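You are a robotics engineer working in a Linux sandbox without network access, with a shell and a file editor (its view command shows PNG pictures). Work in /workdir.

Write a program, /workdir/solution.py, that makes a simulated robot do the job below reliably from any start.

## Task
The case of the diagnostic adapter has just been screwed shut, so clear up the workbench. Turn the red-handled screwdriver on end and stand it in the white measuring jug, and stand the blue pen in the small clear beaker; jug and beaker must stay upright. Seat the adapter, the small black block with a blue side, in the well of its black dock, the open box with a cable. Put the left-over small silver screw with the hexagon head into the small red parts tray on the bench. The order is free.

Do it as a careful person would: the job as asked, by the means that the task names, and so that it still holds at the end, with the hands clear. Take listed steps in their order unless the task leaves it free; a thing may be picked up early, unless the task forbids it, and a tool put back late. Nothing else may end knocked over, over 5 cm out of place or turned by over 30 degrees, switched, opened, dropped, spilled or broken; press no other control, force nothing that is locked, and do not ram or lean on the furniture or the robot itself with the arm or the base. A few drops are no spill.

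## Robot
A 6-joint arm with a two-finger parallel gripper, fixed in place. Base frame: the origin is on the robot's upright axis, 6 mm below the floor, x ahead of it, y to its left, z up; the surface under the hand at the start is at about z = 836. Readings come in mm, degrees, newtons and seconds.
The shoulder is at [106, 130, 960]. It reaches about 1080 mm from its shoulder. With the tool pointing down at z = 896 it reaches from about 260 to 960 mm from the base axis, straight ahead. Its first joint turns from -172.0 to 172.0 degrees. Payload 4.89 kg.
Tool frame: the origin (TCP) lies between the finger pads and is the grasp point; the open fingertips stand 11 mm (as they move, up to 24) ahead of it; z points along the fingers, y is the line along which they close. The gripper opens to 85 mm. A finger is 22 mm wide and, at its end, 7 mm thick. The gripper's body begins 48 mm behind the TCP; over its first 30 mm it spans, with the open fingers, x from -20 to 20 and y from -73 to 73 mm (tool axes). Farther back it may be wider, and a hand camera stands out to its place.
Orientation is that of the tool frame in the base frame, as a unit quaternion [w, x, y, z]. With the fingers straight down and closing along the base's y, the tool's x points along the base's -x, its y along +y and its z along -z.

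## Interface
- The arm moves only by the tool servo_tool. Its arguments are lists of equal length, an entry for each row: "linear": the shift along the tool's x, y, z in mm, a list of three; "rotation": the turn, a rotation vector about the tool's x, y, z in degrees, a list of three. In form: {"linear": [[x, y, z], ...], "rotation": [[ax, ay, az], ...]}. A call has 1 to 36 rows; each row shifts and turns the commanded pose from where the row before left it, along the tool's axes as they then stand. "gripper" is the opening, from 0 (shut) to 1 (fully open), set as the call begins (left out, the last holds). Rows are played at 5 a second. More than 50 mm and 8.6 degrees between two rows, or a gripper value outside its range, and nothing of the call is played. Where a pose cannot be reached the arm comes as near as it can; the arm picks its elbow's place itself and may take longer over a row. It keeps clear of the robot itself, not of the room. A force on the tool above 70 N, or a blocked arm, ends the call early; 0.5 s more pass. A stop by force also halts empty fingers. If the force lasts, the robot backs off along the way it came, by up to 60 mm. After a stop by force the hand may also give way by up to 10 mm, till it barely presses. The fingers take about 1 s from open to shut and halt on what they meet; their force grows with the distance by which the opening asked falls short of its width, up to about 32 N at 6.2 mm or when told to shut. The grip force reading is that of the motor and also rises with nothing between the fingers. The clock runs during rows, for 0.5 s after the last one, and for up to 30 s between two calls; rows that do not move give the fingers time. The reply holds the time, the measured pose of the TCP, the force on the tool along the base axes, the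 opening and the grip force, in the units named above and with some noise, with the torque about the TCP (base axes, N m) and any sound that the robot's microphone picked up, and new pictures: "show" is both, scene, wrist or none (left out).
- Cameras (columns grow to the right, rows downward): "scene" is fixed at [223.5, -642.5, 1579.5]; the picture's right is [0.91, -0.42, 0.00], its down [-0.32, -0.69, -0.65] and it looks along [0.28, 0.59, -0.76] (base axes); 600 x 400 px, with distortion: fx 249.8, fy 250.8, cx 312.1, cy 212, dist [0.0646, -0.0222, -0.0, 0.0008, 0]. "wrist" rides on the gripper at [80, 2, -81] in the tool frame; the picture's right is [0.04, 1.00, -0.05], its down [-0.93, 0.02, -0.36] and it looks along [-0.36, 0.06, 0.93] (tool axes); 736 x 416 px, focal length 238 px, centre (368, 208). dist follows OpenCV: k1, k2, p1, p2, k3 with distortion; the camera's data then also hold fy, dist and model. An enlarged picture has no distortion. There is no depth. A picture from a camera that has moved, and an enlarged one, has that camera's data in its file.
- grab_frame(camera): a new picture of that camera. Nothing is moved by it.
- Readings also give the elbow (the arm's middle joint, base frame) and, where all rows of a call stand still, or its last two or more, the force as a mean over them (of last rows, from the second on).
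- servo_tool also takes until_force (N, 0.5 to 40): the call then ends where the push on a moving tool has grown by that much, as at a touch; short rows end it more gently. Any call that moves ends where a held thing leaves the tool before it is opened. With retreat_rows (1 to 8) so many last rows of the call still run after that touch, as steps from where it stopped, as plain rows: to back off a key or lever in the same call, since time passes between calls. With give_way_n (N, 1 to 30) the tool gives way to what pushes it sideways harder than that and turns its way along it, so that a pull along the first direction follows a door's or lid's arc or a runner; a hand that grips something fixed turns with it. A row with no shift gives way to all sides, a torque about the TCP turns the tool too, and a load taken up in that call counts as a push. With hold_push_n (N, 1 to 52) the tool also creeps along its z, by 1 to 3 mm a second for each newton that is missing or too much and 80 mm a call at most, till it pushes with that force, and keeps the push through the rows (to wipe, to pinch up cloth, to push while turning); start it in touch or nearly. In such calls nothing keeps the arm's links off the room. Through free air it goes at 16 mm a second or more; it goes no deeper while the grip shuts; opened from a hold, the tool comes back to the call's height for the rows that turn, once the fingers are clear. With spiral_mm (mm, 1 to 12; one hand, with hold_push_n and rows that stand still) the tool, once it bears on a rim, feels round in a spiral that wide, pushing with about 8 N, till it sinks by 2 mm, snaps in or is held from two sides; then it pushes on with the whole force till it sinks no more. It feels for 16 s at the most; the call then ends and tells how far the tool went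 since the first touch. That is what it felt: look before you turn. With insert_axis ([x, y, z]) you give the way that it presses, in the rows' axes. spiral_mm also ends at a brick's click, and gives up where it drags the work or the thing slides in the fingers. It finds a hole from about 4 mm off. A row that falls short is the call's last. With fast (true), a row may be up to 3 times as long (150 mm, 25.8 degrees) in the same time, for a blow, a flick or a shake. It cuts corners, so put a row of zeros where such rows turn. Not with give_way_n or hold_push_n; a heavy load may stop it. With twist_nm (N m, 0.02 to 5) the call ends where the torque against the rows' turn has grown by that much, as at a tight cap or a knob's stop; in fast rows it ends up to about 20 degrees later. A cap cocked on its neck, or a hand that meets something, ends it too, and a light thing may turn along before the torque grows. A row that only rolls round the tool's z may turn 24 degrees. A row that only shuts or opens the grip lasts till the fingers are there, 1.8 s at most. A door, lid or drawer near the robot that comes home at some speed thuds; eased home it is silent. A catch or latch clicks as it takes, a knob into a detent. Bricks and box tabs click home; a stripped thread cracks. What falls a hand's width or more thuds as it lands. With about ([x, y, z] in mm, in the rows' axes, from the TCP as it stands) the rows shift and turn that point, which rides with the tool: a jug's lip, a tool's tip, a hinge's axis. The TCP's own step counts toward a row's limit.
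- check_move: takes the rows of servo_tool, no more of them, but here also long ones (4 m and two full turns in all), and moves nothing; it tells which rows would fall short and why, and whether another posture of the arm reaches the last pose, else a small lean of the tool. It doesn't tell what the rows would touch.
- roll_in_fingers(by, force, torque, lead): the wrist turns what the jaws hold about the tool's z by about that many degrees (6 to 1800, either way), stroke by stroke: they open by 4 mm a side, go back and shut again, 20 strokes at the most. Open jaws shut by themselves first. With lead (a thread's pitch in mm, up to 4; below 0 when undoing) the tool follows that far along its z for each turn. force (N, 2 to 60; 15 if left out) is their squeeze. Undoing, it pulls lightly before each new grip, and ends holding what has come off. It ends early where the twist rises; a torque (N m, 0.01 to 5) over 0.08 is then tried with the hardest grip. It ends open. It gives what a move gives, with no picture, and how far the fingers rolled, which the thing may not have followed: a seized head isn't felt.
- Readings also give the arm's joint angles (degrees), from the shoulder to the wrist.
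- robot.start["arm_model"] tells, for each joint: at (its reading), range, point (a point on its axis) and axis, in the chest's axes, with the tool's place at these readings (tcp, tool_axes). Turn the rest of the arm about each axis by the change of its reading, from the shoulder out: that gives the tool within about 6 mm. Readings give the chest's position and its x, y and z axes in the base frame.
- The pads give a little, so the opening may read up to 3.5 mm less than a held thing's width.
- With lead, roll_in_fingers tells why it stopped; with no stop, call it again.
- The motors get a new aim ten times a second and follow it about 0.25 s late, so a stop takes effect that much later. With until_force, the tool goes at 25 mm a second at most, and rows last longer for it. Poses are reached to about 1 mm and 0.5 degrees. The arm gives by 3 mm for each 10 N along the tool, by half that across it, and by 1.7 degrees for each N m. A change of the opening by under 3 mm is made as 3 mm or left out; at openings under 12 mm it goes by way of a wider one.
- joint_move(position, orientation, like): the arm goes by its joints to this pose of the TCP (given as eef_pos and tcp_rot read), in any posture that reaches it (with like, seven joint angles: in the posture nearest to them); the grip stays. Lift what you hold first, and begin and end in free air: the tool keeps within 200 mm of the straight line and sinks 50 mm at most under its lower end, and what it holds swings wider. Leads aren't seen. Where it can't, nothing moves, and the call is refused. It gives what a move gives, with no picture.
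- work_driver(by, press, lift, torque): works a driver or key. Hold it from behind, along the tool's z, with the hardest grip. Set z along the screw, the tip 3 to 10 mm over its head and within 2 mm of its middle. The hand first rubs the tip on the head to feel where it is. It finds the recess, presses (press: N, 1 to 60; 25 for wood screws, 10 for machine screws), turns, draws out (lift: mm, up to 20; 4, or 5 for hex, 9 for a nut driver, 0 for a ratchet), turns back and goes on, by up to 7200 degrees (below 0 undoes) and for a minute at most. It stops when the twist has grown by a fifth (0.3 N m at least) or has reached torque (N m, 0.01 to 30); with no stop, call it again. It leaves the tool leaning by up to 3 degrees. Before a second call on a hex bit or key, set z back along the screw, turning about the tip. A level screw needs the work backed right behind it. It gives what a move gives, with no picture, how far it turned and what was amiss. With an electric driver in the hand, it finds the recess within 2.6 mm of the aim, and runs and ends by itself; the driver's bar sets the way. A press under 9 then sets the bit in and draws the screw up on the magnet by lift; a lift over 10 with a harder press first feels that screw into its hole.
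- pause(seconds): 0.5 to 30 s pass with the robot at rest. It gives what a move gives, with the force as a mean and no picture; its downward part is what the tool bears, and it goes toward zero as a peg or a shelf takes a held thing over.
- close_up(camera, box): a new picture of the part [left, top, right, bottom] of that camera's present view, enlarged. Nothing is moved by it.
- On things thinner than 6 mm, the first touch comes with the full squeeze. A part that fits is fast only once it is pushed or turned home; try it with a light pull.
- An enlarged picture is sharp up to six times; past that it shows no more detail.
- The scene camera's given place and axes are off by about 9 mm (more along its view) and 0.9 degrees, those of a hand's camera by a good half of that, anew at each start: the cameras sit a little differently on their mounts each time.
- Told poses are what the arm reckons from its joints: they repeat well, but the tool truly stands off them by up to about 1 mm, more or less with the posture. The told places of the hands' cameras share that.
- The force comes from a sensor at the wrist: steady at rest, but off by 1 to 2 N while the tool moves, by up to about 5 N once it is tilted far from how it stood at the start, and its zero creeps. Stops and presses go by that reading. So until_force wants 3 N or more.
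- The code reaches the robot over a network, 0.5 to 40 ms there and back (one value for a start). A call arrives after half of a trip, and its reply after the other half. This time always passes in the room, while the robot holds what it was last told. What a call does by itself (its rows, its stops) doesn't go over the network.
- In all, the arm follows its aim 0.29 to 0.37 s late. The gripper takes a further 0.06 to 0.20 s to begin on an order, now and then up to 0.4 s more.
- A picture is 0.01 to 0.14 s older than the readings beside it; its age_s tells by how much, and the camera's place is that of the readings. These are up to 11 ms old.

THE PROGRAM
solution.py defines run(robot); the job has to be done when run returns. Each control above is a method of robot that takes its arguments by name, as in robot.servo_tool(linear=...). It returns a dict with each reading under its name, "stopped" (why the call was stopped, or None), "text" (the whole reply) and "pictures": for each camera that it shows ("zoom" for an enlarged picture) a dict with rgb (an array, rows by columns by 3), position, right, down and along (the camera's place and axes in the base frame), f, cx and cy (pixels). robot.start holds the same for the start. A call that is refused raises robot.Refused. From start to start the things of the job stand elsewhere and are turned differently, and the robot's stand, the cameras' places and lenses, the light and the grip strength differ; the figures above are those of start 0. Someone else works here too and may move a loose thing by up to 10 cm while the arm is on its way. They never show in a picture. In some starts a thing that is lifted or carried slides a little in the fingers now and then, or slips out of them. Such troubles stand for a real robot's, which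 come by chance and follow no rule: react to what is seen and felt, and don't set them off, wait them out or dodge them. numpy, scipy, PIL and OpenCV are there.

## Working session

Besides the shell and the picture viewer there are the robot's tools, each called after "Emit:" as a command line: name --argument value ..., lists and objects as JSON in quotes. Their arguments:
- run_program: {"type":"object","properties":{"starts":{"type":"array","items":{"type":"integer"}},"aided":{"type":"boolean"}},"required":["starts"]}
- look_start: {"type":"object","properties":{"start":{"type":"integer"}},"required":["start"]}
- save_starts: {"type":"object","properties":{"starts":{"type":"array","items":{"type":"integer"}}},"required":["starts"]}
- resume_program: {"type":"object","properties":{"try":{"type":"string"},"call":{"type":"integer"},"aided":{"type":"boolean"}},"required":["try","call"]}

Start 0 reads:
time_s: 0.0
eef_pos: [536.4, -27.0, 1224.2]
tcp_rot: [0.0, 0.002, 1.0, 0.0]
force: [0.0, 0.0, 0.0]
ft_torque: [0.0, 0.0, 0.0]
finger_gap: 85.2
gripper_force: 0.1
joint angles: [-19.5, -3.5, 0.0, 81.4, 78.0, 90.0, -19.3]
elbow: [38.1, 15.2, 1383.9]
chest position: [0.1, 0.1, 959.9]
chest axes: [[1.0, 0.0, 0.0], [0.0, 1.0, 0.0], [0.0, 0.0, 1.0]]
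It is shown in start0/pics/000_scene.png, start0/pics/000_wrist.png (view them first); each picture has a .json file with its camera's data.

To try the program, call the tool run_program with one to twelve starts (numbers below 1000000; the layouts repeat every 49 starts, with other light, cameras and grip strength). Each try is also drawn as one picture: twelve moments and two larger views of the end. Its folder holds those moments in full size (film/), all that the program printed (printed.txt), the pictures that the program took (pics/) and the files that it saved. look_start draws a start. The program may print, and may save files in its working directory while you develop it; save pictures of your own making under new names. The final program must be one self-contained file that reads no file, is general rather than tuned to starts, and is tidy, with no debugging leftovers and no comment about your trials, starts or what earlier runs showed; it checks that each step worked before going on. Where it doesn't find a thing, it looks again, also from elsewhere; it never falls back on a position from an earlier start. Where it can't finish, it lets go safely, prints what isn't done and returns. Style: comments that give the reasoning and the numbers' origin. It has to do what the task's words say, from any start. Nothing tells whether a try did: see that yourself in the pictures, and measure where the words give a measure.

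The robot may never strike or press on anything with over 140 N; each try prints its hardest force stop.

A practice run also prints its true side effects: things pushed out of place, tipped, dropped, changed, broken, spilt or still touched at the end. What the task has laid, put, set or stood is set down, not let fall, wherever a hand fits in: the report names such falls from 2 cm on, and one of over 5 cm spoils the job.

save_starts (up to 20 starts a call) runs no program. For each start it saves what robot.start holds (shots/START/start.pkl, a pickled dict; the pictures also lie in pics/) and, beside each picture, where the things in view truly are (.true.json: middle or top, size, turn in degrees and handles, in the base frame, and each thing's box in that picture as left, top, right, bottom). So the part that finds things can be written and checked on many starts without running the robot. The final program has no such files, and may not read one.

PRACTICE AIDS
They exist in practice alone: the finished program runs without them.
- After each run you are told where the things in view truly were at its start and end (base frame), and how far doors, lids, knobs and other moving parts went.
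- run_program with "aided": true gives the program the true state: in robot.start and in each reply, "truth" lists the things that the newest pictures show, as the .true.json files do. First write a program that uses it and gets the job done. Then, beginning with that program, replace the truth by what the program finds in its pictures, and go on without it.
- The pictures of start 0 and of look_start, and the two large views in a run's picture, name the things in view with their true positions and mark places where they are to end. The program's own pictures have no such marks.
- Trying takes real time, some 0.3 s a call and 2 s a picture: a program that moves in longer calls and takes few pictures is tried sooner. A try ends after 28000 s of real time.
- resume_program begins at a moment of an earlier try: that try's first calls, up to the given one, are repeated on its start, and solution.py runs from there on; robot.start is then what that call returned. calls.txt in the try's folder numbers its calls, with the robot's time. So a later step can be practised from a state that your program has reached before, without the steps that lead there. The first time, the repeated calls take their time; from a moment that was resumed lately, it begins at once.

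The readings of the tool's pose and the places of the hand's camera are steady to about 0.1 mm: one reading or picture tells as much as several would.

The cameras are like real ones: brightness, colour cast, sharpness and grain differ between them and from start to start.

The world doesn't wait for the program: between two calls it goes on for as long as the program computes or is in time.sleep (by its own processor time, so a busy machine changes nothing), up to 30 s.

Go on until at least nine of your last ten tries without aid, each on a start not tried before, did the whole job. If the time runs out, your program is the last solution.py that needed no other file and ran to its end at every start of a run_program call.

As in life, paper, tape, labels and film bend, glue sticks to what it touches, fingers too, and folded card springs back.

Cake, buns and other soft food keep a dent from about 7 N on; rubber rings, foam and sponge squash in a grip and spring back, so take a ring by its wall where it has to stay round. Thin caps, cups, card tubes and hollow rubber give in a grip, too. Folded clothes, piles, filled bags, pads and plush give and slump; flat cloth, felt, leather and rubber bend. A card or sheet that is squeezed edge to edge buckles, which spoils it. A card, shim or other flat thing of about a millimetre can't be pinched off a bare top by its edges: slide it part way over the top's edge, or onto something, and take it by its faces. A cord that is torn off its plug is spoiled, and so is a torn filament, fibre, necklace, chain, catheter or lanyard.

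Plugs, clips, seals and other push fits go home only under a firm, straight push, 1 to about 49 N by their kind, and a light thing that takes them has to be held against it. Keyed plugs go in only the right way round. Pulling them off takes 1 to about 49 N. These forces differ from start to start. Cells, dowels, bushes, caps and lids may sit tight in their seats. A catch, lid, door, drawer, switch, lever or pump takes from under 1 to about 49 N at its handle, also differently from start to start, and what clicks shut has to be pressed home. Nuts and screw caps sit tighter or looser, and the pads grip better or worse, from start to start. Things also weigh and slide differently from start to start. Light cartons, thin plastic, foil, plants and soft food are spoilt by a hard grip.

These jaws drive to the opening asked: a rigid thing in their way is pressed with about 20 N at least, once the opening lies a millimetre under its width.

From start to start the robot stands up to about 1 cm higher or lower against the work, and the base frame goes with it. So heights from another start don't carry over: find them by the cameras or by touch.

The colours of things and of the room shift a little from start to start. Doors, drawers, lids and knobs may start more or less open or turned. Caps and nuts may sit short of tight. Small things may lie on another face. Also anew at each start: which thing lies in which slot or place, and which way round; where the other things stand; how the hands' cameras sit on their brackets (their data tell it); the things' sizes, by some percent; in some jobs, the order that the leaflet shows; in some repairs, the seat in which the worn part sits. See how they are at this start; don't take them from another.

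```bash
cd /workdir; ls -laR . | head -50; cat start0/pics/*.json; nproc; free -g; python3 -c "import cv2, scipy, numpy; print(cv2.__version__, scipy.__version__, numpy.__version__)"; pip list 2>/dev/null
```

```text
.:
total 16
drwxr-xr-x  4 agent agent 4096 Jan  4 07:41 .
drwxr-xr-x 22 root  root  4096 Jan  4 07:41 ..
drwxr-xr-x  2 agent agent 4096 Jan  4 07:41 pics
drwxr-xr-x  3 agent agent 4096 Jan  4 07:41 start0

./pics:
total 8
drwxr-xr-x 2 agent agent 4096 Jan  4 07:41 .
drwxr-xr-x 4 agent agent 4096 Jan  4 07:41 ..

./start0:
total 12
drwxr-xr-x 3 agent agent 4096 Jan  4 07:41 .
drwxr-xr-x 4 agent agent 4096 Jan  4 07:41 ..
drwxr-xr-x 2 agent agent 4096 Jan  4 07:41 pics

./start0/pics:
total 896
drwxr-xr-x 2 agent agent   4096 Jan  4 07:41 .
drwxr-xr-x 3 agent agent   4096 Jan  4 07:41 ..
-rw-r--r-- 1 agent agent    271 Jan  1  1970 000_scene.json
-rw-r--r-- 1 agent agent 406378 Jan  1  1970 000_scene.png
-rw-r--r-- 1 agent agent    196 Jan  1  1970 000_wrist.json
-rw-r--r-- 1 agent agent 490164 Jan  1  1970 000_wrist.png
{"position": [223.5, -642.5, 1579.5], "right": [0.9052, -0.425, 0.0], "down": [-0.3237, -0.6895, -0.648], "along": [0.2754, 0.5865, -0.7617], "f": 249.8, "cx": 312.1, "cy": 212.0, "fy": 250.8, "dist": [0.0646, -0.0222, -0.0, 0.0008, 0], "model": "radial", "age_s": 0.074}{"position": [457.7, -24.8, 1304.5], "right": [-0.0333, 0.9982, 0.0502], "down": [0.9318, 0.0128, 0.3629], "along": [0.3616, 0.0588, -0.9305], "f": 237.8, "cx": 368.0, "cy": 208.0, "age_s": 0.073}2
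               total        used        free      shared  buff/cache   available
Mem:               3           0           3           0           0           3
Swap:              0           0           0
4.12.0 1.16.1 2.3.5
```

View /workdir/start0/pics/000_scene.png

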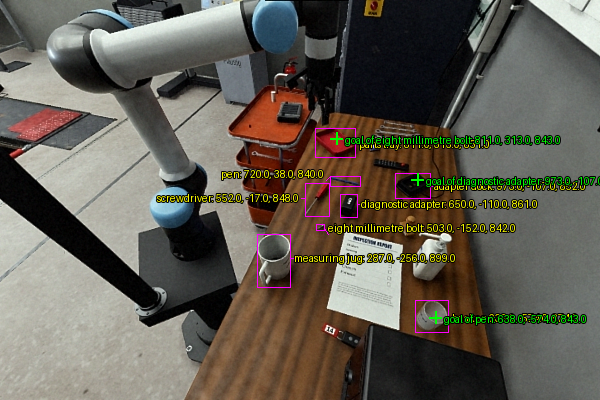

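View /workdir/start0/pics/000_wrist.png

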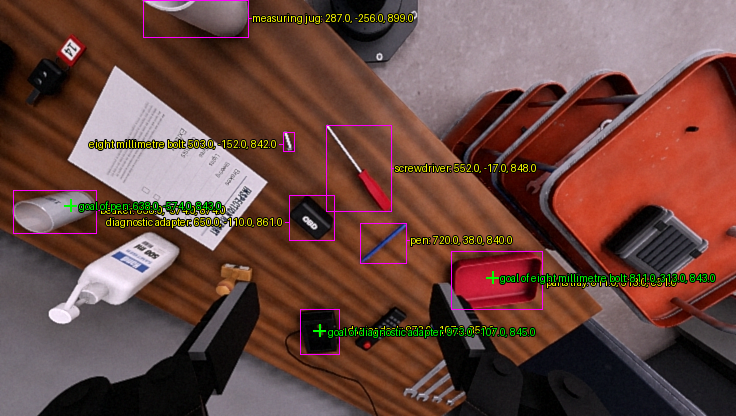

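Emit:
save_starts --starts '[0,1,2,3,4,5,6,7,8,9,10,11,12,13,14,15,16,17,18,19]'

```text
shots/0: start.pkl, pics/000_scene.true.json, pics/000_wrist.true.json
shots/1: start.pkl, pics/000_scene.true.json, pics/000_wrist.true.json
shots/2: start.pkl, pics/000_scene.true.json, pics/000_wrist.true.json
shots/3: start.pkl, pics/000_scene.true.json, pics/000_wrist.true.json
shots/4: start.pkl, pics/000_scene.true.json, pics/000_wrist.true.json
shots/5: start.pkl, pics/000_scene.true.json, pics/000_wrist.true.json
shots/6: start.pkl, pics/000_scene.true.json, pics/000_wrist.true.json
shots/7: start.pkl, pics/000_scene.true.json, pics/000_wrist.true.json
shots/8: start.pkl, pics/000_scene.true.json, pics/000_wrist.true.json
shots/9: start.pkl, pics/000_scene.true.json, pics/000_wrist.true.json
shots/10: start.pkl, pics/000_scene.true.json, pics/000_wrist.true.json
shots/11: start.pkl, pics/000_scene.true.json, pics/000_wrist.true.json
shots/12: start.pkl, pics/000_scene.true.json, pics/000_wrist.true.json
shots/13: start.pkl, pics/000_scene.true.json, pics/000_wrist.true.json
shots/14: start.pkl, pics/000_scene.true.json, pics/000_wrist.true.json
shots/15: start.pkl, pics/000_scene.true.json, pics/000_wrist.true.json
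shots/16: start.pkl, pics/000_scene.true.json, pics/000_wrist.true.json
shots/17: start.pkl, pics/000_scene.true.json, pics/000_wrist.true.json
shots/18: start.pkl, pics/000_scene.true.json, pics/000_wrist.true.json
shots/19: start.pkl, pics/000_scene.true.json, pics/000_wrist.true.json
```

```bash
cd /workdir; ls -R shots/0; cat shots/0/pics/*.true.json; python3 -c "
import pickle
d=pickle.load(open('shots/0/start.pkl','rb'))
for k,v in d.items():
    if k=='pictures':
        for c,p in v.items(): print(c,{a:(b if a!='rgb' else b.shape) for a,b in p.items()})
    else: print(k,v)
"; python3 --version; python3 -c "import torch" ; python3 -c "import sklearn"; python3 -c "import matplotlib"; which gcc g++ cc
```

```text
shots/0:
pics
start.pkl

shots/0/pics:
000_scene.json
000_scene.png
000_scene.true.json
000_wrist.json
000_wrist.png
000_wrist.true.json
{"time_s": 0.0, "things": [{"name": "screwdriver", "centre": [552.0, -17.0, 848.0], "size": [200.0, 24.0, 24.0], "yaw": -142.0, "tilt": 0, "foot_top_z": [836.0, 860.0], "box": [305, 183, 329, 216]}, {"name": "measuring jug", "centre": [287.0, -256.0, 899.0], "size": [137.0, 94.0, 125.0], "yaw": 45.0, "tilt": 0, "foot_top_z": [836.0, 961.0], "handles": [[244.0, -298.0, 906.0]], "box": [257, 234, 290, 287]}, {"name": "pen", "centre": [720.0, 38.0, 840.0], "size": [138.0, 9.0, 9.0], "yaw": -44.0, "tilt": 0, "foot_top_z": [836.0, 845.0], "box": [330, 176, 360, 186]}, {"name": "beaker", "centre": [638.0, -574.0, 874.0], "size": [60.0, 58.0, 75.0], "yaw": -108.0, "tilt": 0, "foot_top_z": [836.0, 911.0], "box": [415, 300, 448, 332]}, {"name": "diagnostic adapter", "centre": [650.0, -110.0, 861.0], "size": [80.0, 46.0, 50.0], "yaw": 45.0, "tilt": 0, "foot_top_z": [836.0, 886.0], "box": [340, 194, 357, 217]}, {"name": "adapter dock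 well", "top": [973.0, -107.0, 845.0], "size": [88.0, 54.0], "yaw": -174.0}, {"name": "adapter dock", "centre": [973.0, -107.0, 852.0], "size": [120.0, 85.0, 32.0], "yaw": -174.0, "tilt": 0, "foot_top_z": [836.0, 868.0], "box": [395, 173, 430, 198]}, {"name": "eight millimetre bolt", "centre": [503.0, -152.0, 842.0], "size": [35.0, 13.0, 13.0], "yaw": -166.0, "tilt": 0, "foot_top_z": [836.0, 849.0], "box": [316, 224, 324, 230]}, {"name": "parts tray", "centre": [811.0, 313.0, 851.0], "size": [200.0, 130.0, 30.0], "yaw": -81.0, "tilt": 0, "foot_top_z": [836.0, 866.0], "box": [315, 128, 355, 157]}]}{"time_s": 0.0, "things": [{"name": "screwdriver", "centre": [552.0, -17.0, 848.0], "size": [200.0, 24.0, 24.0], "yaw": -142.0, "tilt": 0, "foot_top_z": [836.0, 860.0], "box": [326, 125, 391, 211]}, {"name": "measuring jug", "centre": [287.0, -256.0, 899.0], "size": [137.0, 94.0, 125.0], "yaw": 45.0, "tilt": 0, "foot_top_z": [836.0, 961.0], "handles": [[244.0, -298.0, 906.0]], "box": [143, 0, 248, 37]}, {"name": "pen", "centre": [720.0, 38.0, 840.0], "size": [138.0, 9.0, 9.0], "yaw": -44.0, "tilt": 0, "foot_top_z": [836.0, 845.0], "box": [360, 223, 406, 263]}, {"name": "beaker", "centre": [638.0, -574.0, 874.0], "size": [60.0, 58.0, 75.0], "yaw": -108.0, "tilt": 0, "foot_top_z": [836.0, 911.0], "box": [13, 190, 96, 233]}, {"name": "diagnostic adapter", "centre": [650.0, -110.0, 861.0], "size": [80.0, 46.0, 50.0], "yaw": 45.0, "tilt": 0, "foot_top_z": [836.0, 886.0], "box": [289, 195, 334, 240]}, {"name": "adapter dock well", "top": [973.0, -107.0, 845.0], "size": [88.0, 54.0], "yaw": -174.0}, {"name": "adapter dock", "centre": [973.0, -107.0, 852.0], "size": [120.0, 85.0, 32.0], "yaw": -174.0, "tilt": 0, "foot_top_z": [836.0, 868.0], "box": [300, 309, 339, 354]}, {"name": "eight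 millimetre bolt", "centre": [503.0, -152.0, 842.0], "size": [35.0, 13.0, 13.0], "yaw": -166.0, "tilt": 0, "foot_top_z": [836.0, 849.0], "box": [283, 132, 294, 151]}, {"name": "parts tray", "centre": [811.0, 313.0, 851.0], "size": [200.0, 130.0, 30.0], "yaw": -81.0, "tilt": 0, "foot_top_z": [836.0, 866.0], "box": [451, 251, 542, 309]}]}stopped None
text time_s: 0.0
eef_pos: [536.4, -27.0, 1224.2]
tcp_rot: [0.0, 0.002, 1.0, 0.0]
force: [0.0, 0.0, 0.0]
ft_torque: [0.0, 0.0, 0.0]
finger_gap: 85.2
gripper_force: 0.1
joint angles: [-19.5, -3.5, 0.0, 81.4, 78.0, 90.0, -19.3]
elbow: [38.1, 15.2, 1383.9]
chest position: [0.1, 0.1, 959.9]
chest axes: [[1.0, 0.0, 0.0], [0.0, 1.0, 0.0], [0.0, 0.0, 1.0]]
time_s 0.0
eef_pos [536.4, -27.0, 1224.2]
tcp_rot [0.0, 0.002, 1.0, 0.0]
force [0.0, 0.0, 0.0]
ft_torque [0.0, 0.0, 0.0]
finger_gap 85.2
gripper_force 0.1
joint angles [-19.5, -3.5, 0.0, 81.4, 78.0, 90.0, -19.3]
elbow [38.1, 15.2, 1383.9]
chest position [0.1, 0.1, 959.9]
chest axes [[1.0, 0.0, 0.0], [0.0, 1.0, 0.0], [0.0, 0.0, 1.0]]
scene {'position': array([ 223.5, -642.5, 1579.5]), 'right': array([ 0.9052, -0.425 ,  0.    ]), 'down': array([-0.3237, -0.6895, -0.648 ]), 'along': array([ 0.2754,  0.5865, -0.7617]), 'f': 249.8, 'cx': 312.1, 'cy': 212.0, 'fy': 250.8, 'dist': array([ 0.0646, -0.0222, -0.    ,  0.0008,  0.    ]), 'model': 'radial', 'age_s': 0.074, 'rgb': (400, 600, 3)}
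wrist {'position': array([ 457.7,  -24.8, 1304.5]), 'right': array([-0.0333,  0.9982,  0.0502]), 'down': array([0.9318, 0.0128, 0.3629]), 'along': array([ 0.3616,  0.0588, -0.9305]), 'f': 237.8, 'cx': 368.0, 'cy': 208.0, 'age_s': 0.073, 'rgb': (416, 736, 3)}
arm_model {'at': [-19.53, -3.45, 0.0, 81.41, 77.97, 90.02, -19.33], 'range': [[-170.0, 170.0], [-95.0, 112.0], [0.0, 0.0], [2.0, 164.0], [-66.0, 273.0], [-170.0, 170.0], [-175.0, 175.0]], 'point': [[60.0, 0.0, 0.0], [106.1, 130.1, 0.0], [106.1, 130.1, 0.0], [38.2, 15.1, 424.2], [399.5, -113.0, 506.0], [442.0, 6.7, 506.0], [536.3, -26.8, 406.1]], 'axis': [[0.0, 0.0, 1.0], [0.3343, 0.9425, 0.0], [0.0, 0.0, 0.0], [0.3343, 0.9425, 0.0], [-0.3343, -0.9425, 0.0], [-0.9425, 0.3343, -0.0003], [0.0001, -0.0005, -1.0]], 'slides': [False, False, False, False, False, False, False], 'tcp': [536.3, -26.9, 264.0], 'tool_axes': [[-1.0, 0.0035, -0.0001], [0.0035, 1.0, -0.0005], [0.0001, -0.0005, -1.0]]}
Python 3.13.15Traceback (most recent call last):
  File "<string>", line 1, in <module>
    import torch
ModuleNotFoundError: No module named 'torch'
Traceback (most recent call last):
  File "<string>", line 1, in <module>
    import sklearn
ModuleNotFoundError: No module named 'sklearn'
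Traceback (most recent call last):
  File "<string>", line 1, in <module>
    import matplotlib
ModuleNotFoundError: No module named 'matplotlib'
which: no gcc in (/usr/local/sbin:/usr/local/bin:/usr/sbin:/usr/bin:/sbin:/bin)
which: no g++ in (/usr/local/sbin:/usr/local/bin:/usr/sbin:/usr/bin:/sbin:/bin)
which: no cc in (/usr/local/sbin:/usr/local/bin:/usr/sbin:/usr/bin:/sbin:/bin)
```

Emit:
save_starts --starts '[20,21,22,23,24,25,26,27,28,29,30,31,32,33,34,35,36,37,38,39]'

```text
shots/20: start.pkl, pics/000_scene.true.json, pics/000_wrist.true.json
shots/21: start.pkl, pics/000_scene.true.json, pics/000_wrist.true.json
shots/22: start.pkl, pics/000_scene.true.json, pics/000_wrist.true.json
shots/23: start.pkl, pics/000_scene.true.json, pics/000_wrist.true.json
shots/24: start.pkl, pics/000_scene.true.json, pics/000_wrist.true.json
shots/25: start.pkl, pics/000_scene.true.json, pics/000_wrist.true.json
shots/26: start.pkl, pics/000_scene.true.json, pics/000_wrist.true.json
shots/27: start.pkl, pics/000_scene.true.json, pics/000_wrist.true.json
shots/28: start.pkl, pics/000_scene.true.json, pics/000_wrist.true.json
shots/29: start.pkl, pics/000_scene.true.json, pics/000_wrist.true.json
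shots/30: start.pkl, pics/000_scene.true.json, pics/000_wrist.true.json
shots/31: start.pkl, pics/000_scene.true.json, pics/000_wrist.true.json
shots/32: start.pkl, pics/000_scene.true.json, pics/000_wrist.true.json
shots/33: start.pkl, pics/000_scene.true.json, pics/000_wrist.true.json
shots/34: start.pkl, pics/000_scene.true.json, pics/000_wrist.true.json
shots/35: start.pkl, pics/000_scene.true.json, pics/000_wrist.true.json
shots/36: start.pkl, pics/000_scene.true.json, pics/000_wrist.true.json
shots/37: start.pkl, pics/000_scene.true.json, pics/000_wrist.true.json
shots/38: start.pkl, pics/000_scene.true.json, pics/000_wrist.true.json
shots/39: start.pkl, pics/000_scene.true.json, pics/000_wrist.true.json
```

```bash
cd /workdir; mkdir -p dev; cat > dev/summ.py <<'E'
import pickle,json,sys,os
import numpy as np
for s in sorted(map(int,os.listdir('shots'))):
    d=pickle.load(open(f'shots/{s}/start.pkl','rb'))
    T={}
    for c in('wrist','scene'):
        for t in json.load(open(f'shots/{s}/pics/000_{c}.true.json'))['things']: T[t['name']]=t
    print('==',s,d['eef_pos'],d['tcp_rot'],d['pictures']['scene']['position'],d['pictures']['wrist']['f'])
    for n in sorted(T):
        t=T[n]; c=t.get('centre',t.get('top'))
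        print('   %-22s'%n,c,t['size'],t['yaw'],t.get('tilt'),t.get('foot_top_z'),'r=%.0f'%np.hypot(*c[:2]))
E
python3 dev/summ.py | head -130
```

```text
== 0 [536.4, -27.0, 1224.2] [0.0, 0.002, 1.0, 0.0] [ 223.5 -642.5 1579.5] 237.8
   adapter dock           [973.0, -107.0, 852.0] [120.0, 85.0, 32.0] -174.0 0 [836.0, 868.0] r=979
   adapter dock well      [973.0, -107.0, 845.0] [88.0, 54.0] -174.0 None None r=979
   beaker                 [638.0, -574.0, 874.0] [60.0, 58.0, 75.0] -108.0 0 [836.0, 911.0] r=858
   diagnostic adapter     [650.0, -110.0, 861.0] [80.0, 46.0, 50.0] 45.0 0 [836.0, 886.0] r=659
   eight millimetre bolt  [503.0, -152.0, 842.0] [35.0, 13.0, 13.0] -166.0 0 [836.0, 849.0] r=525
   measuring jug          [287.0, -256.0, 899.0] [137.0, 94.0, 125.0] 45.0 0 [836.0, 961.0] r=385
   parts tray             [811.0, 313.0, 851.0] [200.0, 130.0, 30.0] -81.0 0 [836.0, 866.0] r=869
   pen                    [720.0, 38.0, 840.0] [138.0, 9.0, 9.0] -44.0 0 [836.0, 845.0] r=721
   screwdriver            [552.0, -17.0, 848.0] [200.0, 24.0, 24.0] -142.0 0 [836.0, 860.0] r=552
== 1 [461.0, -332.3, 1226.5] [0.0, 0.0, 1.0, 0.0] [ 406.4  642.6 1405.1] 238.8
   adapter dock           [989.0, 169.0, 836.0] [120.0, 85.0, 32.0] -101.0 0 [820.0, 852.0] r=1003
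   adapter dock well      [989.0, 169.0, 829.0] [88.0, 54.0] -101.0 None None r=1003
   beaker                 [890.0, -401.0, 858.0] [60.0, 58.0, 75.0] -85.0 0 [820.0, 895.0] r=976
   diagnostic adapter     [699.0, 267.0, 845.0] [80.0, 46.0, 50.0] -33.0 0 [820.0, 870.0] r=748
   eight millimetre bolt  [448.0, -196.0, 826.0] [35.0, 13.0, 13.0] 13.0 0 [820.0, 833.0] r=489
   measuring jug          [475.0, -540.0, 883.0] [137.0, 94.0, 125.0] 16.0 0 [820.0, 945.0] r=719
   parts tray             [477.0, 364.0, 835.0] [200.0, 130.0, 30.0] 64.0 0 [820.0, 850.0] r=600
   pen                    [602.0, 114.0, 825.0] [138.0, 9.0, 9.0] -117.0 0 [820.0, 829.0] r=613
   screwdriver            [458.0, -41.0, 832.0] [200.0, 24.0, 24.0] -45.0 0 [820.0, 844.0] r=460
== 2 [418.4, -372.9, 1260.8] [0.0, 0.0, 1.0, -0.001] [ 403.  -646.7 1574.1] 255.1
   adapter dock           [923.0, -156.0, 849.0] [120.0, 85.0, 32.0] 135.0 0 [833.0, 865.0] r=936
   adapter dock well      [923.0, -156.0, 842.0] [88.0, 54.0] 135.0 None None r=936
   beaker                 [660.0, -860.0, 870.0] [60.0, 58.0, 75.0] 129.0 0 [833.0, 908.0] r=1084Traceback (most recent call last):
  File "/workdir/dev/summ.py", line 11, in <module>
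    print('   %-22s'%n,c,t['size'],t['yaw'],t.get('tilt'),t.get('foot_top_z'),'r=%.0f'%np.hypot(*c[:2]))
                         ~^^^^^^^^
KeyError: 'size'
```

```bash
cd /workdir; cat shots/2/pics/*.true.json; echo; cat > dev/summ.py <<'E'
import pickle,json,sys,os
import numpy as np
names=['adapter dock','beaker','diagnostic adapter','eight millimetre bolt','measuring jug','parts tray','pen','screwdriver']
sizes={}
for s in sorted(map(int,os.listdir('shots'))):
    d=pickle.load(open(f'shots/{s}/start.pkl','rb'))
    T={}
    for c in('wrist','scene'):
        for t in json.load(open(f'shots/{s}/pics/000_{c}.true.json'))['things']:
            if 'size' in t: T[t['name']]=t; sizes.setdefault(t['name'],set()).add((tuple(t['size']),t.get('tilt')))
    o='%2d '%s+str(np.round(d['eef_pos']).astype(int))+str(np.round(d['pictures']['scene']['position']).astype(int))
    z=[t['foot_top_z'][0] for t in T.values() if 'foot_top_z' in t]
    o+=' z%d '%np.median(z)
    for n in names:
        if n in T:
            t=T[n]; c=t['centre']; o+='%s(%d,%d|%d) '%(n.split()[-1][:3],c[0],c[1],t['yaw'])
        else: o+=n.split()[-1][:3]+'(--) '
    print(o)
print(sizes)
E
python3 dev/summ.py
```

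```text
{"time_s": 0.0, "things": [{"name": "screwdriver", "centre": [516.0, -204.0, 845.0], "size": [200.0, 24.0, 24.0], "yaw": 51.0, "tilt": 0, "foot_top_z": [833.0, 857.0], "box": [222, 153, 230, 204]}, {"name": "measuring jug", "centre": [268.0, -434.0, 895.0], "size": [137.0, 94.0, 125.0], "yaw": -27.0, "tilt": 0, "foot_top_z": [833.0, 958.0], "handles": [[214.0, -406.0, 903.0]], "box": [170, 250, 230, 290]}, {"name": "pen", "centre": [567.0, -247.0, 837.0], "size": [138.0, 9.0, 9.0], "yaw": 51.0, "tilt": 0, "foot_top_z": [833.0, 842.0], "box": [245, 161, 248, 195]}, {"name": "beaker", "centre": [660.0, -860.0, 870.0], "size": [60.0, 58.0, 75.0], "yaw": 129.0, "tilt": 0, "foot_top_z": [833.0, 908.0], "box": [391, 282, 425, 306]}, {"name": "diagnostic adapter", "centre": [697.0, -139.0, 858.0], "size": [80.0, 46.0, 50.0], "yaw": -42.0, "tilt": 0, "foot_top_z": [833.0, 883.0], "box": [243, 126, 265, 144]}, {"name": "adapter dock well", "top": [923.0, -156.0, 842.0], "size": [88.0, 54.0], "yaw": 135.0}, {"name": "adapter dock", "centre": [923.0, -156.0, 849.0], "size": [120.0, 85.0, 32.0], "yaw": 135.0, "tilt": 0, "foot_top_z": [833.0, 865.0], "box": [285, 96, 317, 119]}, {"name": "eight millimetre bolt", "centre": [321.0, -269.0, 839.0], "size": [35.0, 13.0, 13.0], "yaw": 126.0, "tilt": 0, "foot_top_z": [833.0, 845.0], "box": [186, 225, 198, 230]}, {"name": "parts tray", "centre": [787.0, -19.0, 848.0], "size": [200.0, 130.0, 30.0], "yaw": 57.0, "tilt": 0, "foot_top_z": [833.0, 863.0], "box": [234, 82, 272, 129]}, {"name": "computer power key", "centre": [311.0, -709.0, 992.0], "handles": [[308.0, -706.0, 992.0]], "moves": "slides", "axis": [0.7, -0.72, 0.0], "now": -0.0, "shut_open": [0.0, 4.0], "box": [274, 348, 278, 358]}, {"name": "sanitiser pump", "centre": [724.0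, -583.0, 1017.0], "handles": [[732.0, -591.0, 1026.0]], "moves": "slides", "axis": [0.0, 0.0, -1.0], "now": -0.0, "shut_open": [0.0, 13.0], "box": [341, 186, 373, 198]}]}{"time_s": 0.0, "things": [{"name": "screwdriver", "centre": [516.0, -204.0, 845.0], "size": [200.0, 24.0, 24.0], "yaw": 51.0, "tilt": 0, "foot_top_z": [833.0, 857.0], "box": [424, 153, 496, 217]}, {"name": "measuring jug", "centre": [268.0, -434.0, 895.0], "size": [137.0, 94.0, 125.0], "yaw": -27.0, "tilt": 0, "foot_top_z": [833.0, 958.0], "handles": [[214.0, -406.0, 903.0]], "box": [293, 0, 366, 88]}, {"name": "pen", "centre": [567.0, -247.0, 837.0], "size": [138.0, 9.0, 9.0], "yaw": 51.0, "tilt": 0, "foot_top_z": [833.0, 842.0], "box": [413, 188, 460, 226]}, {"name": "beaker", "centre": [660.0, -860.0, 870.0], "size": [60.0, 58.0, 75.0], "yaw": 129.0, "tilt": 0, "foot_top_z": [833.0, 908.0], "box": [135, 230, 187, 269]}, {"name": "diagnostic adapter", "centre": [697.0, -139.0, 858.0], "size": [80.0, 46.0, 50.0], "yaw": -42.0, "tilt": 0, "foot_top_z": [833.0, 883.0], "box": [461, 244, 504, 285]}, {"name": "adapter dock well", "top": [923.0, -156.0, 842.0], "size": [88.0, 54.0], "yaw": 135.0}, {"name": "adapter dock", "centre": [923.0, -156.0, 849.0], "size": [120.0, 85.0, 32.0], "yaw": 135.0, "tilt": 0, "foot_top_z": [833.0, 865.0], "box": [431, 308, 487, 354]}, {"name": "eight millimetre bolt", "centre": [321.0, -269.0, 839.0], "size": [35.0, 13.0, 13.0], "yaw": 126.0, "tilt": 0, "foot_top_z": [833.0, 845.0], "box": [430, 73, 450, 90]}, {"name": "parts tray", "centre": [787.0, -19.0, 848.0], "size": [200.0, 130.0, 30.0], "yaw": 57.0, "tilt": 0, "foot_top_z": [833.0, 863.0], "box": [476, 256, 573, 313]}, {"name": "computer power key", "centre": [311.0, -709.0, 992.0], "handles": [[308.0, -706.0, 992.0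]], "moves": "slides", "axis": [0.7, -0.72, 0.0], "now": -0.0, "shut_open": [0.0, 4.0], "box": [103, 60, 124, 74]}, {"name": "sanitiser pump", "centre": [724.0, -583.0, 1017.0], "handles": [[732.0, -591.0, 1026.0]], "moves": "slides", "axis": [0.0, 0.0, -1.0], "now": -0.0, "shut_open": [0.0, 13.0]}]}
 0 [ 536  -27 1224][ 224 -642 1580] z836 doc(973,-107|-174) bea(638,-574|-108) ada(650,-110|45) bol(503,-152|-166) jug(287,-256|45) tra(811,313|-81) pen(720,38|-44) scr(552,-17|-142) 
 1 [ 461 -332 1226][ 406  643 1405] z820 doc(989,169|-101) bea(890,-401|-85) ada(699,267|-33) bol(448,-196|13) jug(475,-540|16) tra(477,364|64) pen(602,114|-117) scr(458,-41|-45) 
 2 [ 418 -373 1261][ 403 -647 1574] z833 doc(923,-156|135) bea(660,-860|129) ada(697,-139|-42) bol(321,-269|126) jug(268,-434|-27) tra(787,-19|57) pen(567,-247|51) scr(516,-204|51) 
 3 [ 431   43 1224][  53  489 1411] z823 doc(1034,-259|-134) bea(628,-729|-162) ada(891,-332|-73) bol(598,-37|-77) jug(336,-352|70) tra(816,40|-125) pen(681,-187|-125) scr(623,-208|49) 
 4 [ 501   88 1210][ 227 -644 1567] z822 doc(799,-24|36) bea(606,-641|42) ada(874,-312|46) bol(430,-120|163) jug(324,-287|63) tra(735,150|-130) pen(517,-239|64) scr(602,-110|-78) 
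 5 [ 433 -193 1240][ 231  495 1406] z825 doc(985,52|142) bea(866,-476|21) ada(986,-169|-36) bol(417,-82|-85) jug(411,-312|64) tra(538,394|21) pen(745,-47|26) scr(588,-130|-84) 
 6 [ 534 -169 1187][ 407 -648 1581] z838 doc(1031,-255|0) bea(597,-782|-137) ada(826,-266|-166) bol(580,-194|48) jug(421,-347|-128) tra(851,203|-150) pen(757,-20|-80) scr(630,-210|-130) 
 7 [ 333  303 1262][  57  643 1424] z839 doc(630,292|-26) bea(882,-444|-159) ada(748,151|-124) bol(328,-52|53) jug(384,-262|82) tra(364,457|78) pen(516,157|48) scr(353,174|104) 
 8 [ 379 -229 1255][ 227  494 1576] z832 doc(935,240|-80) bea(867,-425|-120) ada(846,38|129) bol(340,-124|-96) jug(383,-409|-170) tra(409,158|124) pen(542,-115|91) scr(415,-84|-98) 
 9 [ 418  226 1254][  57 -493 1407] z822 doc(952,-242|54) bea(747,-533|-33) ada(697,-177|131) bol(384,-138|34) jug(255,-282|59) tra(813,148|-15) pen(608,-98|-149) scr(569,3|73) 
10 [ 382 -277 1257][ 406  640 1416] z827 doc(916,-148|54) bea(640,-704|-154) ada(739,-268|-26) bol(701,-181|38) jug(325,-382|21) tra(838,155|42) pen(807,-65|-34) scr(602,-38|119) 
11 [ 499   92 1179][  52  640 1421] z835 doc(969,-81|111) bea(693,-648|76) ada(854,-303|26) bol(584,-132|-90) jug(305,-400|-81) tra(801,177|-114) pen(810,-23|46) scr(636,-39|129) 
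12 [ 419 -222 1257][  55 -643 1574] z830 doc(966,-319|51) bea(613,-684|-132) ada(968,-512|35) bol(424,-208|-82) jug(284,-384|25) tra(816,-58|-68) pen(718,-243|-24) scr(557,-305|-114) 
13 [ 326 -415 1188][ 396 -647 1406] z825 doc(974,-219|66) bea(454,-826|77) ada(604,-416|11) bol(279,-446|-71) jug(1,-669|150) tra(519,-12|6) pen(515,-260|20) scr(364,-171|120) 
14 [ 435 -189 1243][ 405 -645 1578] z835 doc(775,-7|135) bea(800,-548|23) ada(786,-227|36) bol(442,-324|154) jug(303,-324|-147) tra(725,217|47) pen(727,-159|52) scr(626,-87|23) 
15 [ 498 -258 1159][ 402  640 1408] z823 doc(922,-409|-13) bea(774,-656|107) ada(876,-47|-72) bol(546,-159|151) jug(223,-378|-53) tra(637,-33|131) pen(699,-321|134) scr(520,-306|30) 
16 [ 524   51 1244][ 224 -491 1580] z835 doc(860,495|-153) bea(934,-243|148) ada(812,160|60) bol(408,98|68) jug(434,-146|26) tra(369,395|-176) pen(416,198|-128) scr(531,130|-75) 
17 [ 472 -302 1182][ 405  491 1411] z825 doc(888,-177|-45) bea(592,-673|31) ada(884,-313|119) bol(395,-257|133) jug(225,-331|-160) tra(744,61|170) pen(496,-56|41) scr(567,-114|16) 
18 [ 418 -269 1244][ 397  634 1417] z831 doc(668,-21|17) bea(491,-744|-65) ada(412,-303|131) bol(406,-103|-105) jug(259,-448|54) tra(513,58|-133) pen(634,-254|-172) scr(538,-167|-101) 
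19 [ 420 -372 1211][ 402 -645 1573] z831 doc(1032,-272|-163) bea(657,-722|-16) ada(942,-109|45) bol(496,-182|-121) jug(248,-482|82) tra(816,-11|117) pen(701,-263|101) scr(602,-82|30) 
20 [ 430 -359 1234][  59 -496 1425] z840 doc(924,-168|-4) bea(763,-570|-81) ada(770,-214|-47) bol(404,-58|-102) jug(317,-296|75) tra(708,226|-9) pen(694,-115|41) scr(588,-43|168) 
21 [ 454 -135 1242][  55  640 1583] z836 doc(971,116|-60) bea(807,-549|-92) ada(930,-76|-20) bol(313,-231|47) jug(412,-302|177) tra(389,121|-101) pen(764,-89|89) scr(534,-10|79) 
22 [ 474   16 1233][ 222  643 1582] z839 doc(857,347|-11) bea(992,-265|-12) ada(696,57|75) bol(347,-83|133) jug(391,-279|-123) tra(326,541|-15) pen(591,22|47) scr(461,67|47) 
23 [ 507   97 1186][ 400  643 1563] z821 doc(836,271|-101) bea(955,-331|3) ada(633,398|-57) bol(371,-187|-53) jug(486,-292|-40) tra(333,542|21) pen(674,148|119) scr(484,16|81) 
24 [ 161 -446 1246][ 402  490 1570] z825 doc(813,-123|61) bea(616,-742|81) ada(927,-426|-27) bol(248,-345|-167) jug(234,-477|64) tra(801,144|175) pen(690,-305|99) scr(470,-305|64) 
25 [ 585 -127 1181][ 222 -645 1573] z832 doc(809,-403|-66) bea(469,-887|-12) ada(559,-393|-77) bol(217,-269|-57) jug(92,-640|-53) tra(594,23|-77) pen(291,-385|-163) scr(497,-267|-135) 
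26 [ 287 -376 1244][ 397 -645 1572] z830 doc(852,-489|14) bea(574,-732|-23) ada(694,-371|-153) bol(410,-224|77) jug(211,-538|-24) tra(826,-68|135) pen(473,-389|89) scr(634,-221|6) 
27 [ 258 -398 1243][ 399 -646 1569] z828 doc(840,-166|-45) bea(549,-785|-74) ada(556,-189|-119) bol(396,-165|-67) jug(171,-421|24) tra(816,260|33) pen(706,-232|-35) scr(535,-95|-145) 
28 [ 378  286 1258][  57  493 1421] z836 doc(908,257|-130) bea(793,-439|103) ada(625,199|1) bol(456,-114|158) jug(338,-213|-23) tra(389,339|133) pen(670,-6|-169) scr(455,-46|151) 
29 [ 249 -404 1228][ 401 -500 1576] z835 doc(911,-119|33) bea(722,-761|32) ada(1024,-276|-100) bol(529,-305|-141) jug(298,-287|127) tra(762,109|163) pen(633,-153|32) scr(536,-86|-162) 
30 [ 418 -374 1247][ 407  641 1568] z821 doc(1008,-272|169) bea(686,-674|36) ada(930,-391|-90) bol(299,-314|2) jug(481,-333|60) tra(893,188|49) pen(747,-212|-133) scr(553,-116|135) 
31 [ 516 -218 1205][ 226  497 1577] z834 doc(694,81|-165) bea(813,-339|92) ada(869,150|-60) bol(314,-292|26) jug(437,-70|-109) tra(394,534|93) pen(524,195|-105) scr(355,163|168) 
32 [ 482 -336 1168][ 226  490 1417] z827 doc(996,-330|-84) bea(558,-786|-110) ada(721,-368|-100) bol(319,-195|-11) jug(302,-329|22) tra(736,9|121) pen(648,-279|-142) scr(535,-185|-74) 
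33 [ 543 -141 1169][ 403 -642 1410] z826 doc(934,-247|-140) bea(791,-600|-53) ada(762,-259|-25) bol(559,-171|-49) jug(239,-371|-169) tra(777,177|159) pen(655,61|140) scr(568,-60|113) 
34 [ 494 -266 1208][  58 -648 1564] z821 doc(807,-533|89) bea(402,-900|175) ada(499,-320|-149) bol(283,-247|-168) jug(154,-501|-176) tra(643,-85|33) pen(366,-265|-145) scr(593,-396|-160) 
35 [ 530 -182 1206][ 225 -499 1562] z820 doc(551,-410|-44) bea(529,-847|-75) ada(763,-517|122) bol(320,-187|45) jug(144,-483|152) tra(548,-46|146) pen(316,-282|37) scr(471,-213|-130) 
36 [ 404  299 1183][  51  640 1570] z824 doc(969,256|-42) bea(880,-430|133) ada(913,121|58) bol(548,-249|99) jug(380,-359|-155) tra(447,292|174) pen(473,94|94) scr(390,-99|-76) 
37 [ 392 -401 1194][ 400  489 1412] z825 doc(706,-180|-117) bea(552,-781|40) ada(822,-483|142) bol(391,-201|93) jug(163,-437|2) tra(653,43|21) pen(364,-323|-75) scr(551,-285|-72) 
38 [ 168 -416 1203][ 397 -646 1579] z837 doc(894,-498|-99) bea(514,-736|29) ada(805,-240|-116) bol(562,-260|-159) jug(86,-507|39) tra(806,60|-135) pen(628,-313|21) scr(568,-91|99) 
39 [ 238 -431 1265][ 396  491 1584] z839 doc(908,-413|92) bea(488,-707|-148) ada(791,-47|57) bol(257,-255|49) jug(405,-258|148) tra(716,91|51) pen(690,-355|-75) scr(627,-165|102) 
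{'screwdriver': {((200.0, 24.0, 24.0), 0)}, 'measuring jug': {((137.0, 94.0, 125.0), 0)}, 'pen': {((138.0, 9.0, 9.0), 0)}, 'beaker': {((60.0, 58.0, 75.0), 0)}, 'diagnostic adapter': {((80.0, 46.0, 50.0), 0)}, 'adapter dock well': {((88.0, 54.0), None)}, 'adapter dock': {((120.0, 85.0, 32.0), 0)}, 'eight millimetre bolt': {((35.0, 13.0, 13.0), 0)}, 'parts tray': {((200.0, 130.0, 30.0), 0)}, 'sanitiser bottle': {((75.0, 60.0, 155.0), 0)}, 'car key': {((148.0, 32.0, 15.0), 0)}, 'small computer': {((115.0, 200.0, 320.0), 0)}, 'remote control': {((44.0, 160.0, 17.0), 0)}, 'tread gauge': {((96.0, 56.0, 13.0), 0)}, 'rubber stamp': {((62.0, 32.0, 78.0), 0)}}
```

```bash
cd /workdir; cat > dev/mont.py <<'E'
import pickle,sys,cv2,numpy as np
cam=sys.argv[1]; ss=list(map(int,sys.argv[3:])); out=sys.argv[2]
ims=[]
for s in ss:
    d=pickle.load(open(f'shots/{s}/start.pkl','rb'))
    im=d['pictures'][cam]['rgb'][:,:,::-1].copy()
    cv2.putText(im,str(s),(5,20),0,0.7,(0,255,255),2); ims.append(im)
n=3 if cam=='scene' else 2
while len(ims)%n: ims.append(ims[0]*0)
cv2.imwrite(out,np.vstack([np.hstack(ims[i:i+n]) for i in range(0,len(ims),n)]))
E
python3 dev/mont.py scene /tmp/a.png 1 2 3 4 5 6 7 8 9; python3 dev/mont.py wrist /tmp/b.png 1 2 3 4 5 6
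```

```text
(no output)
```

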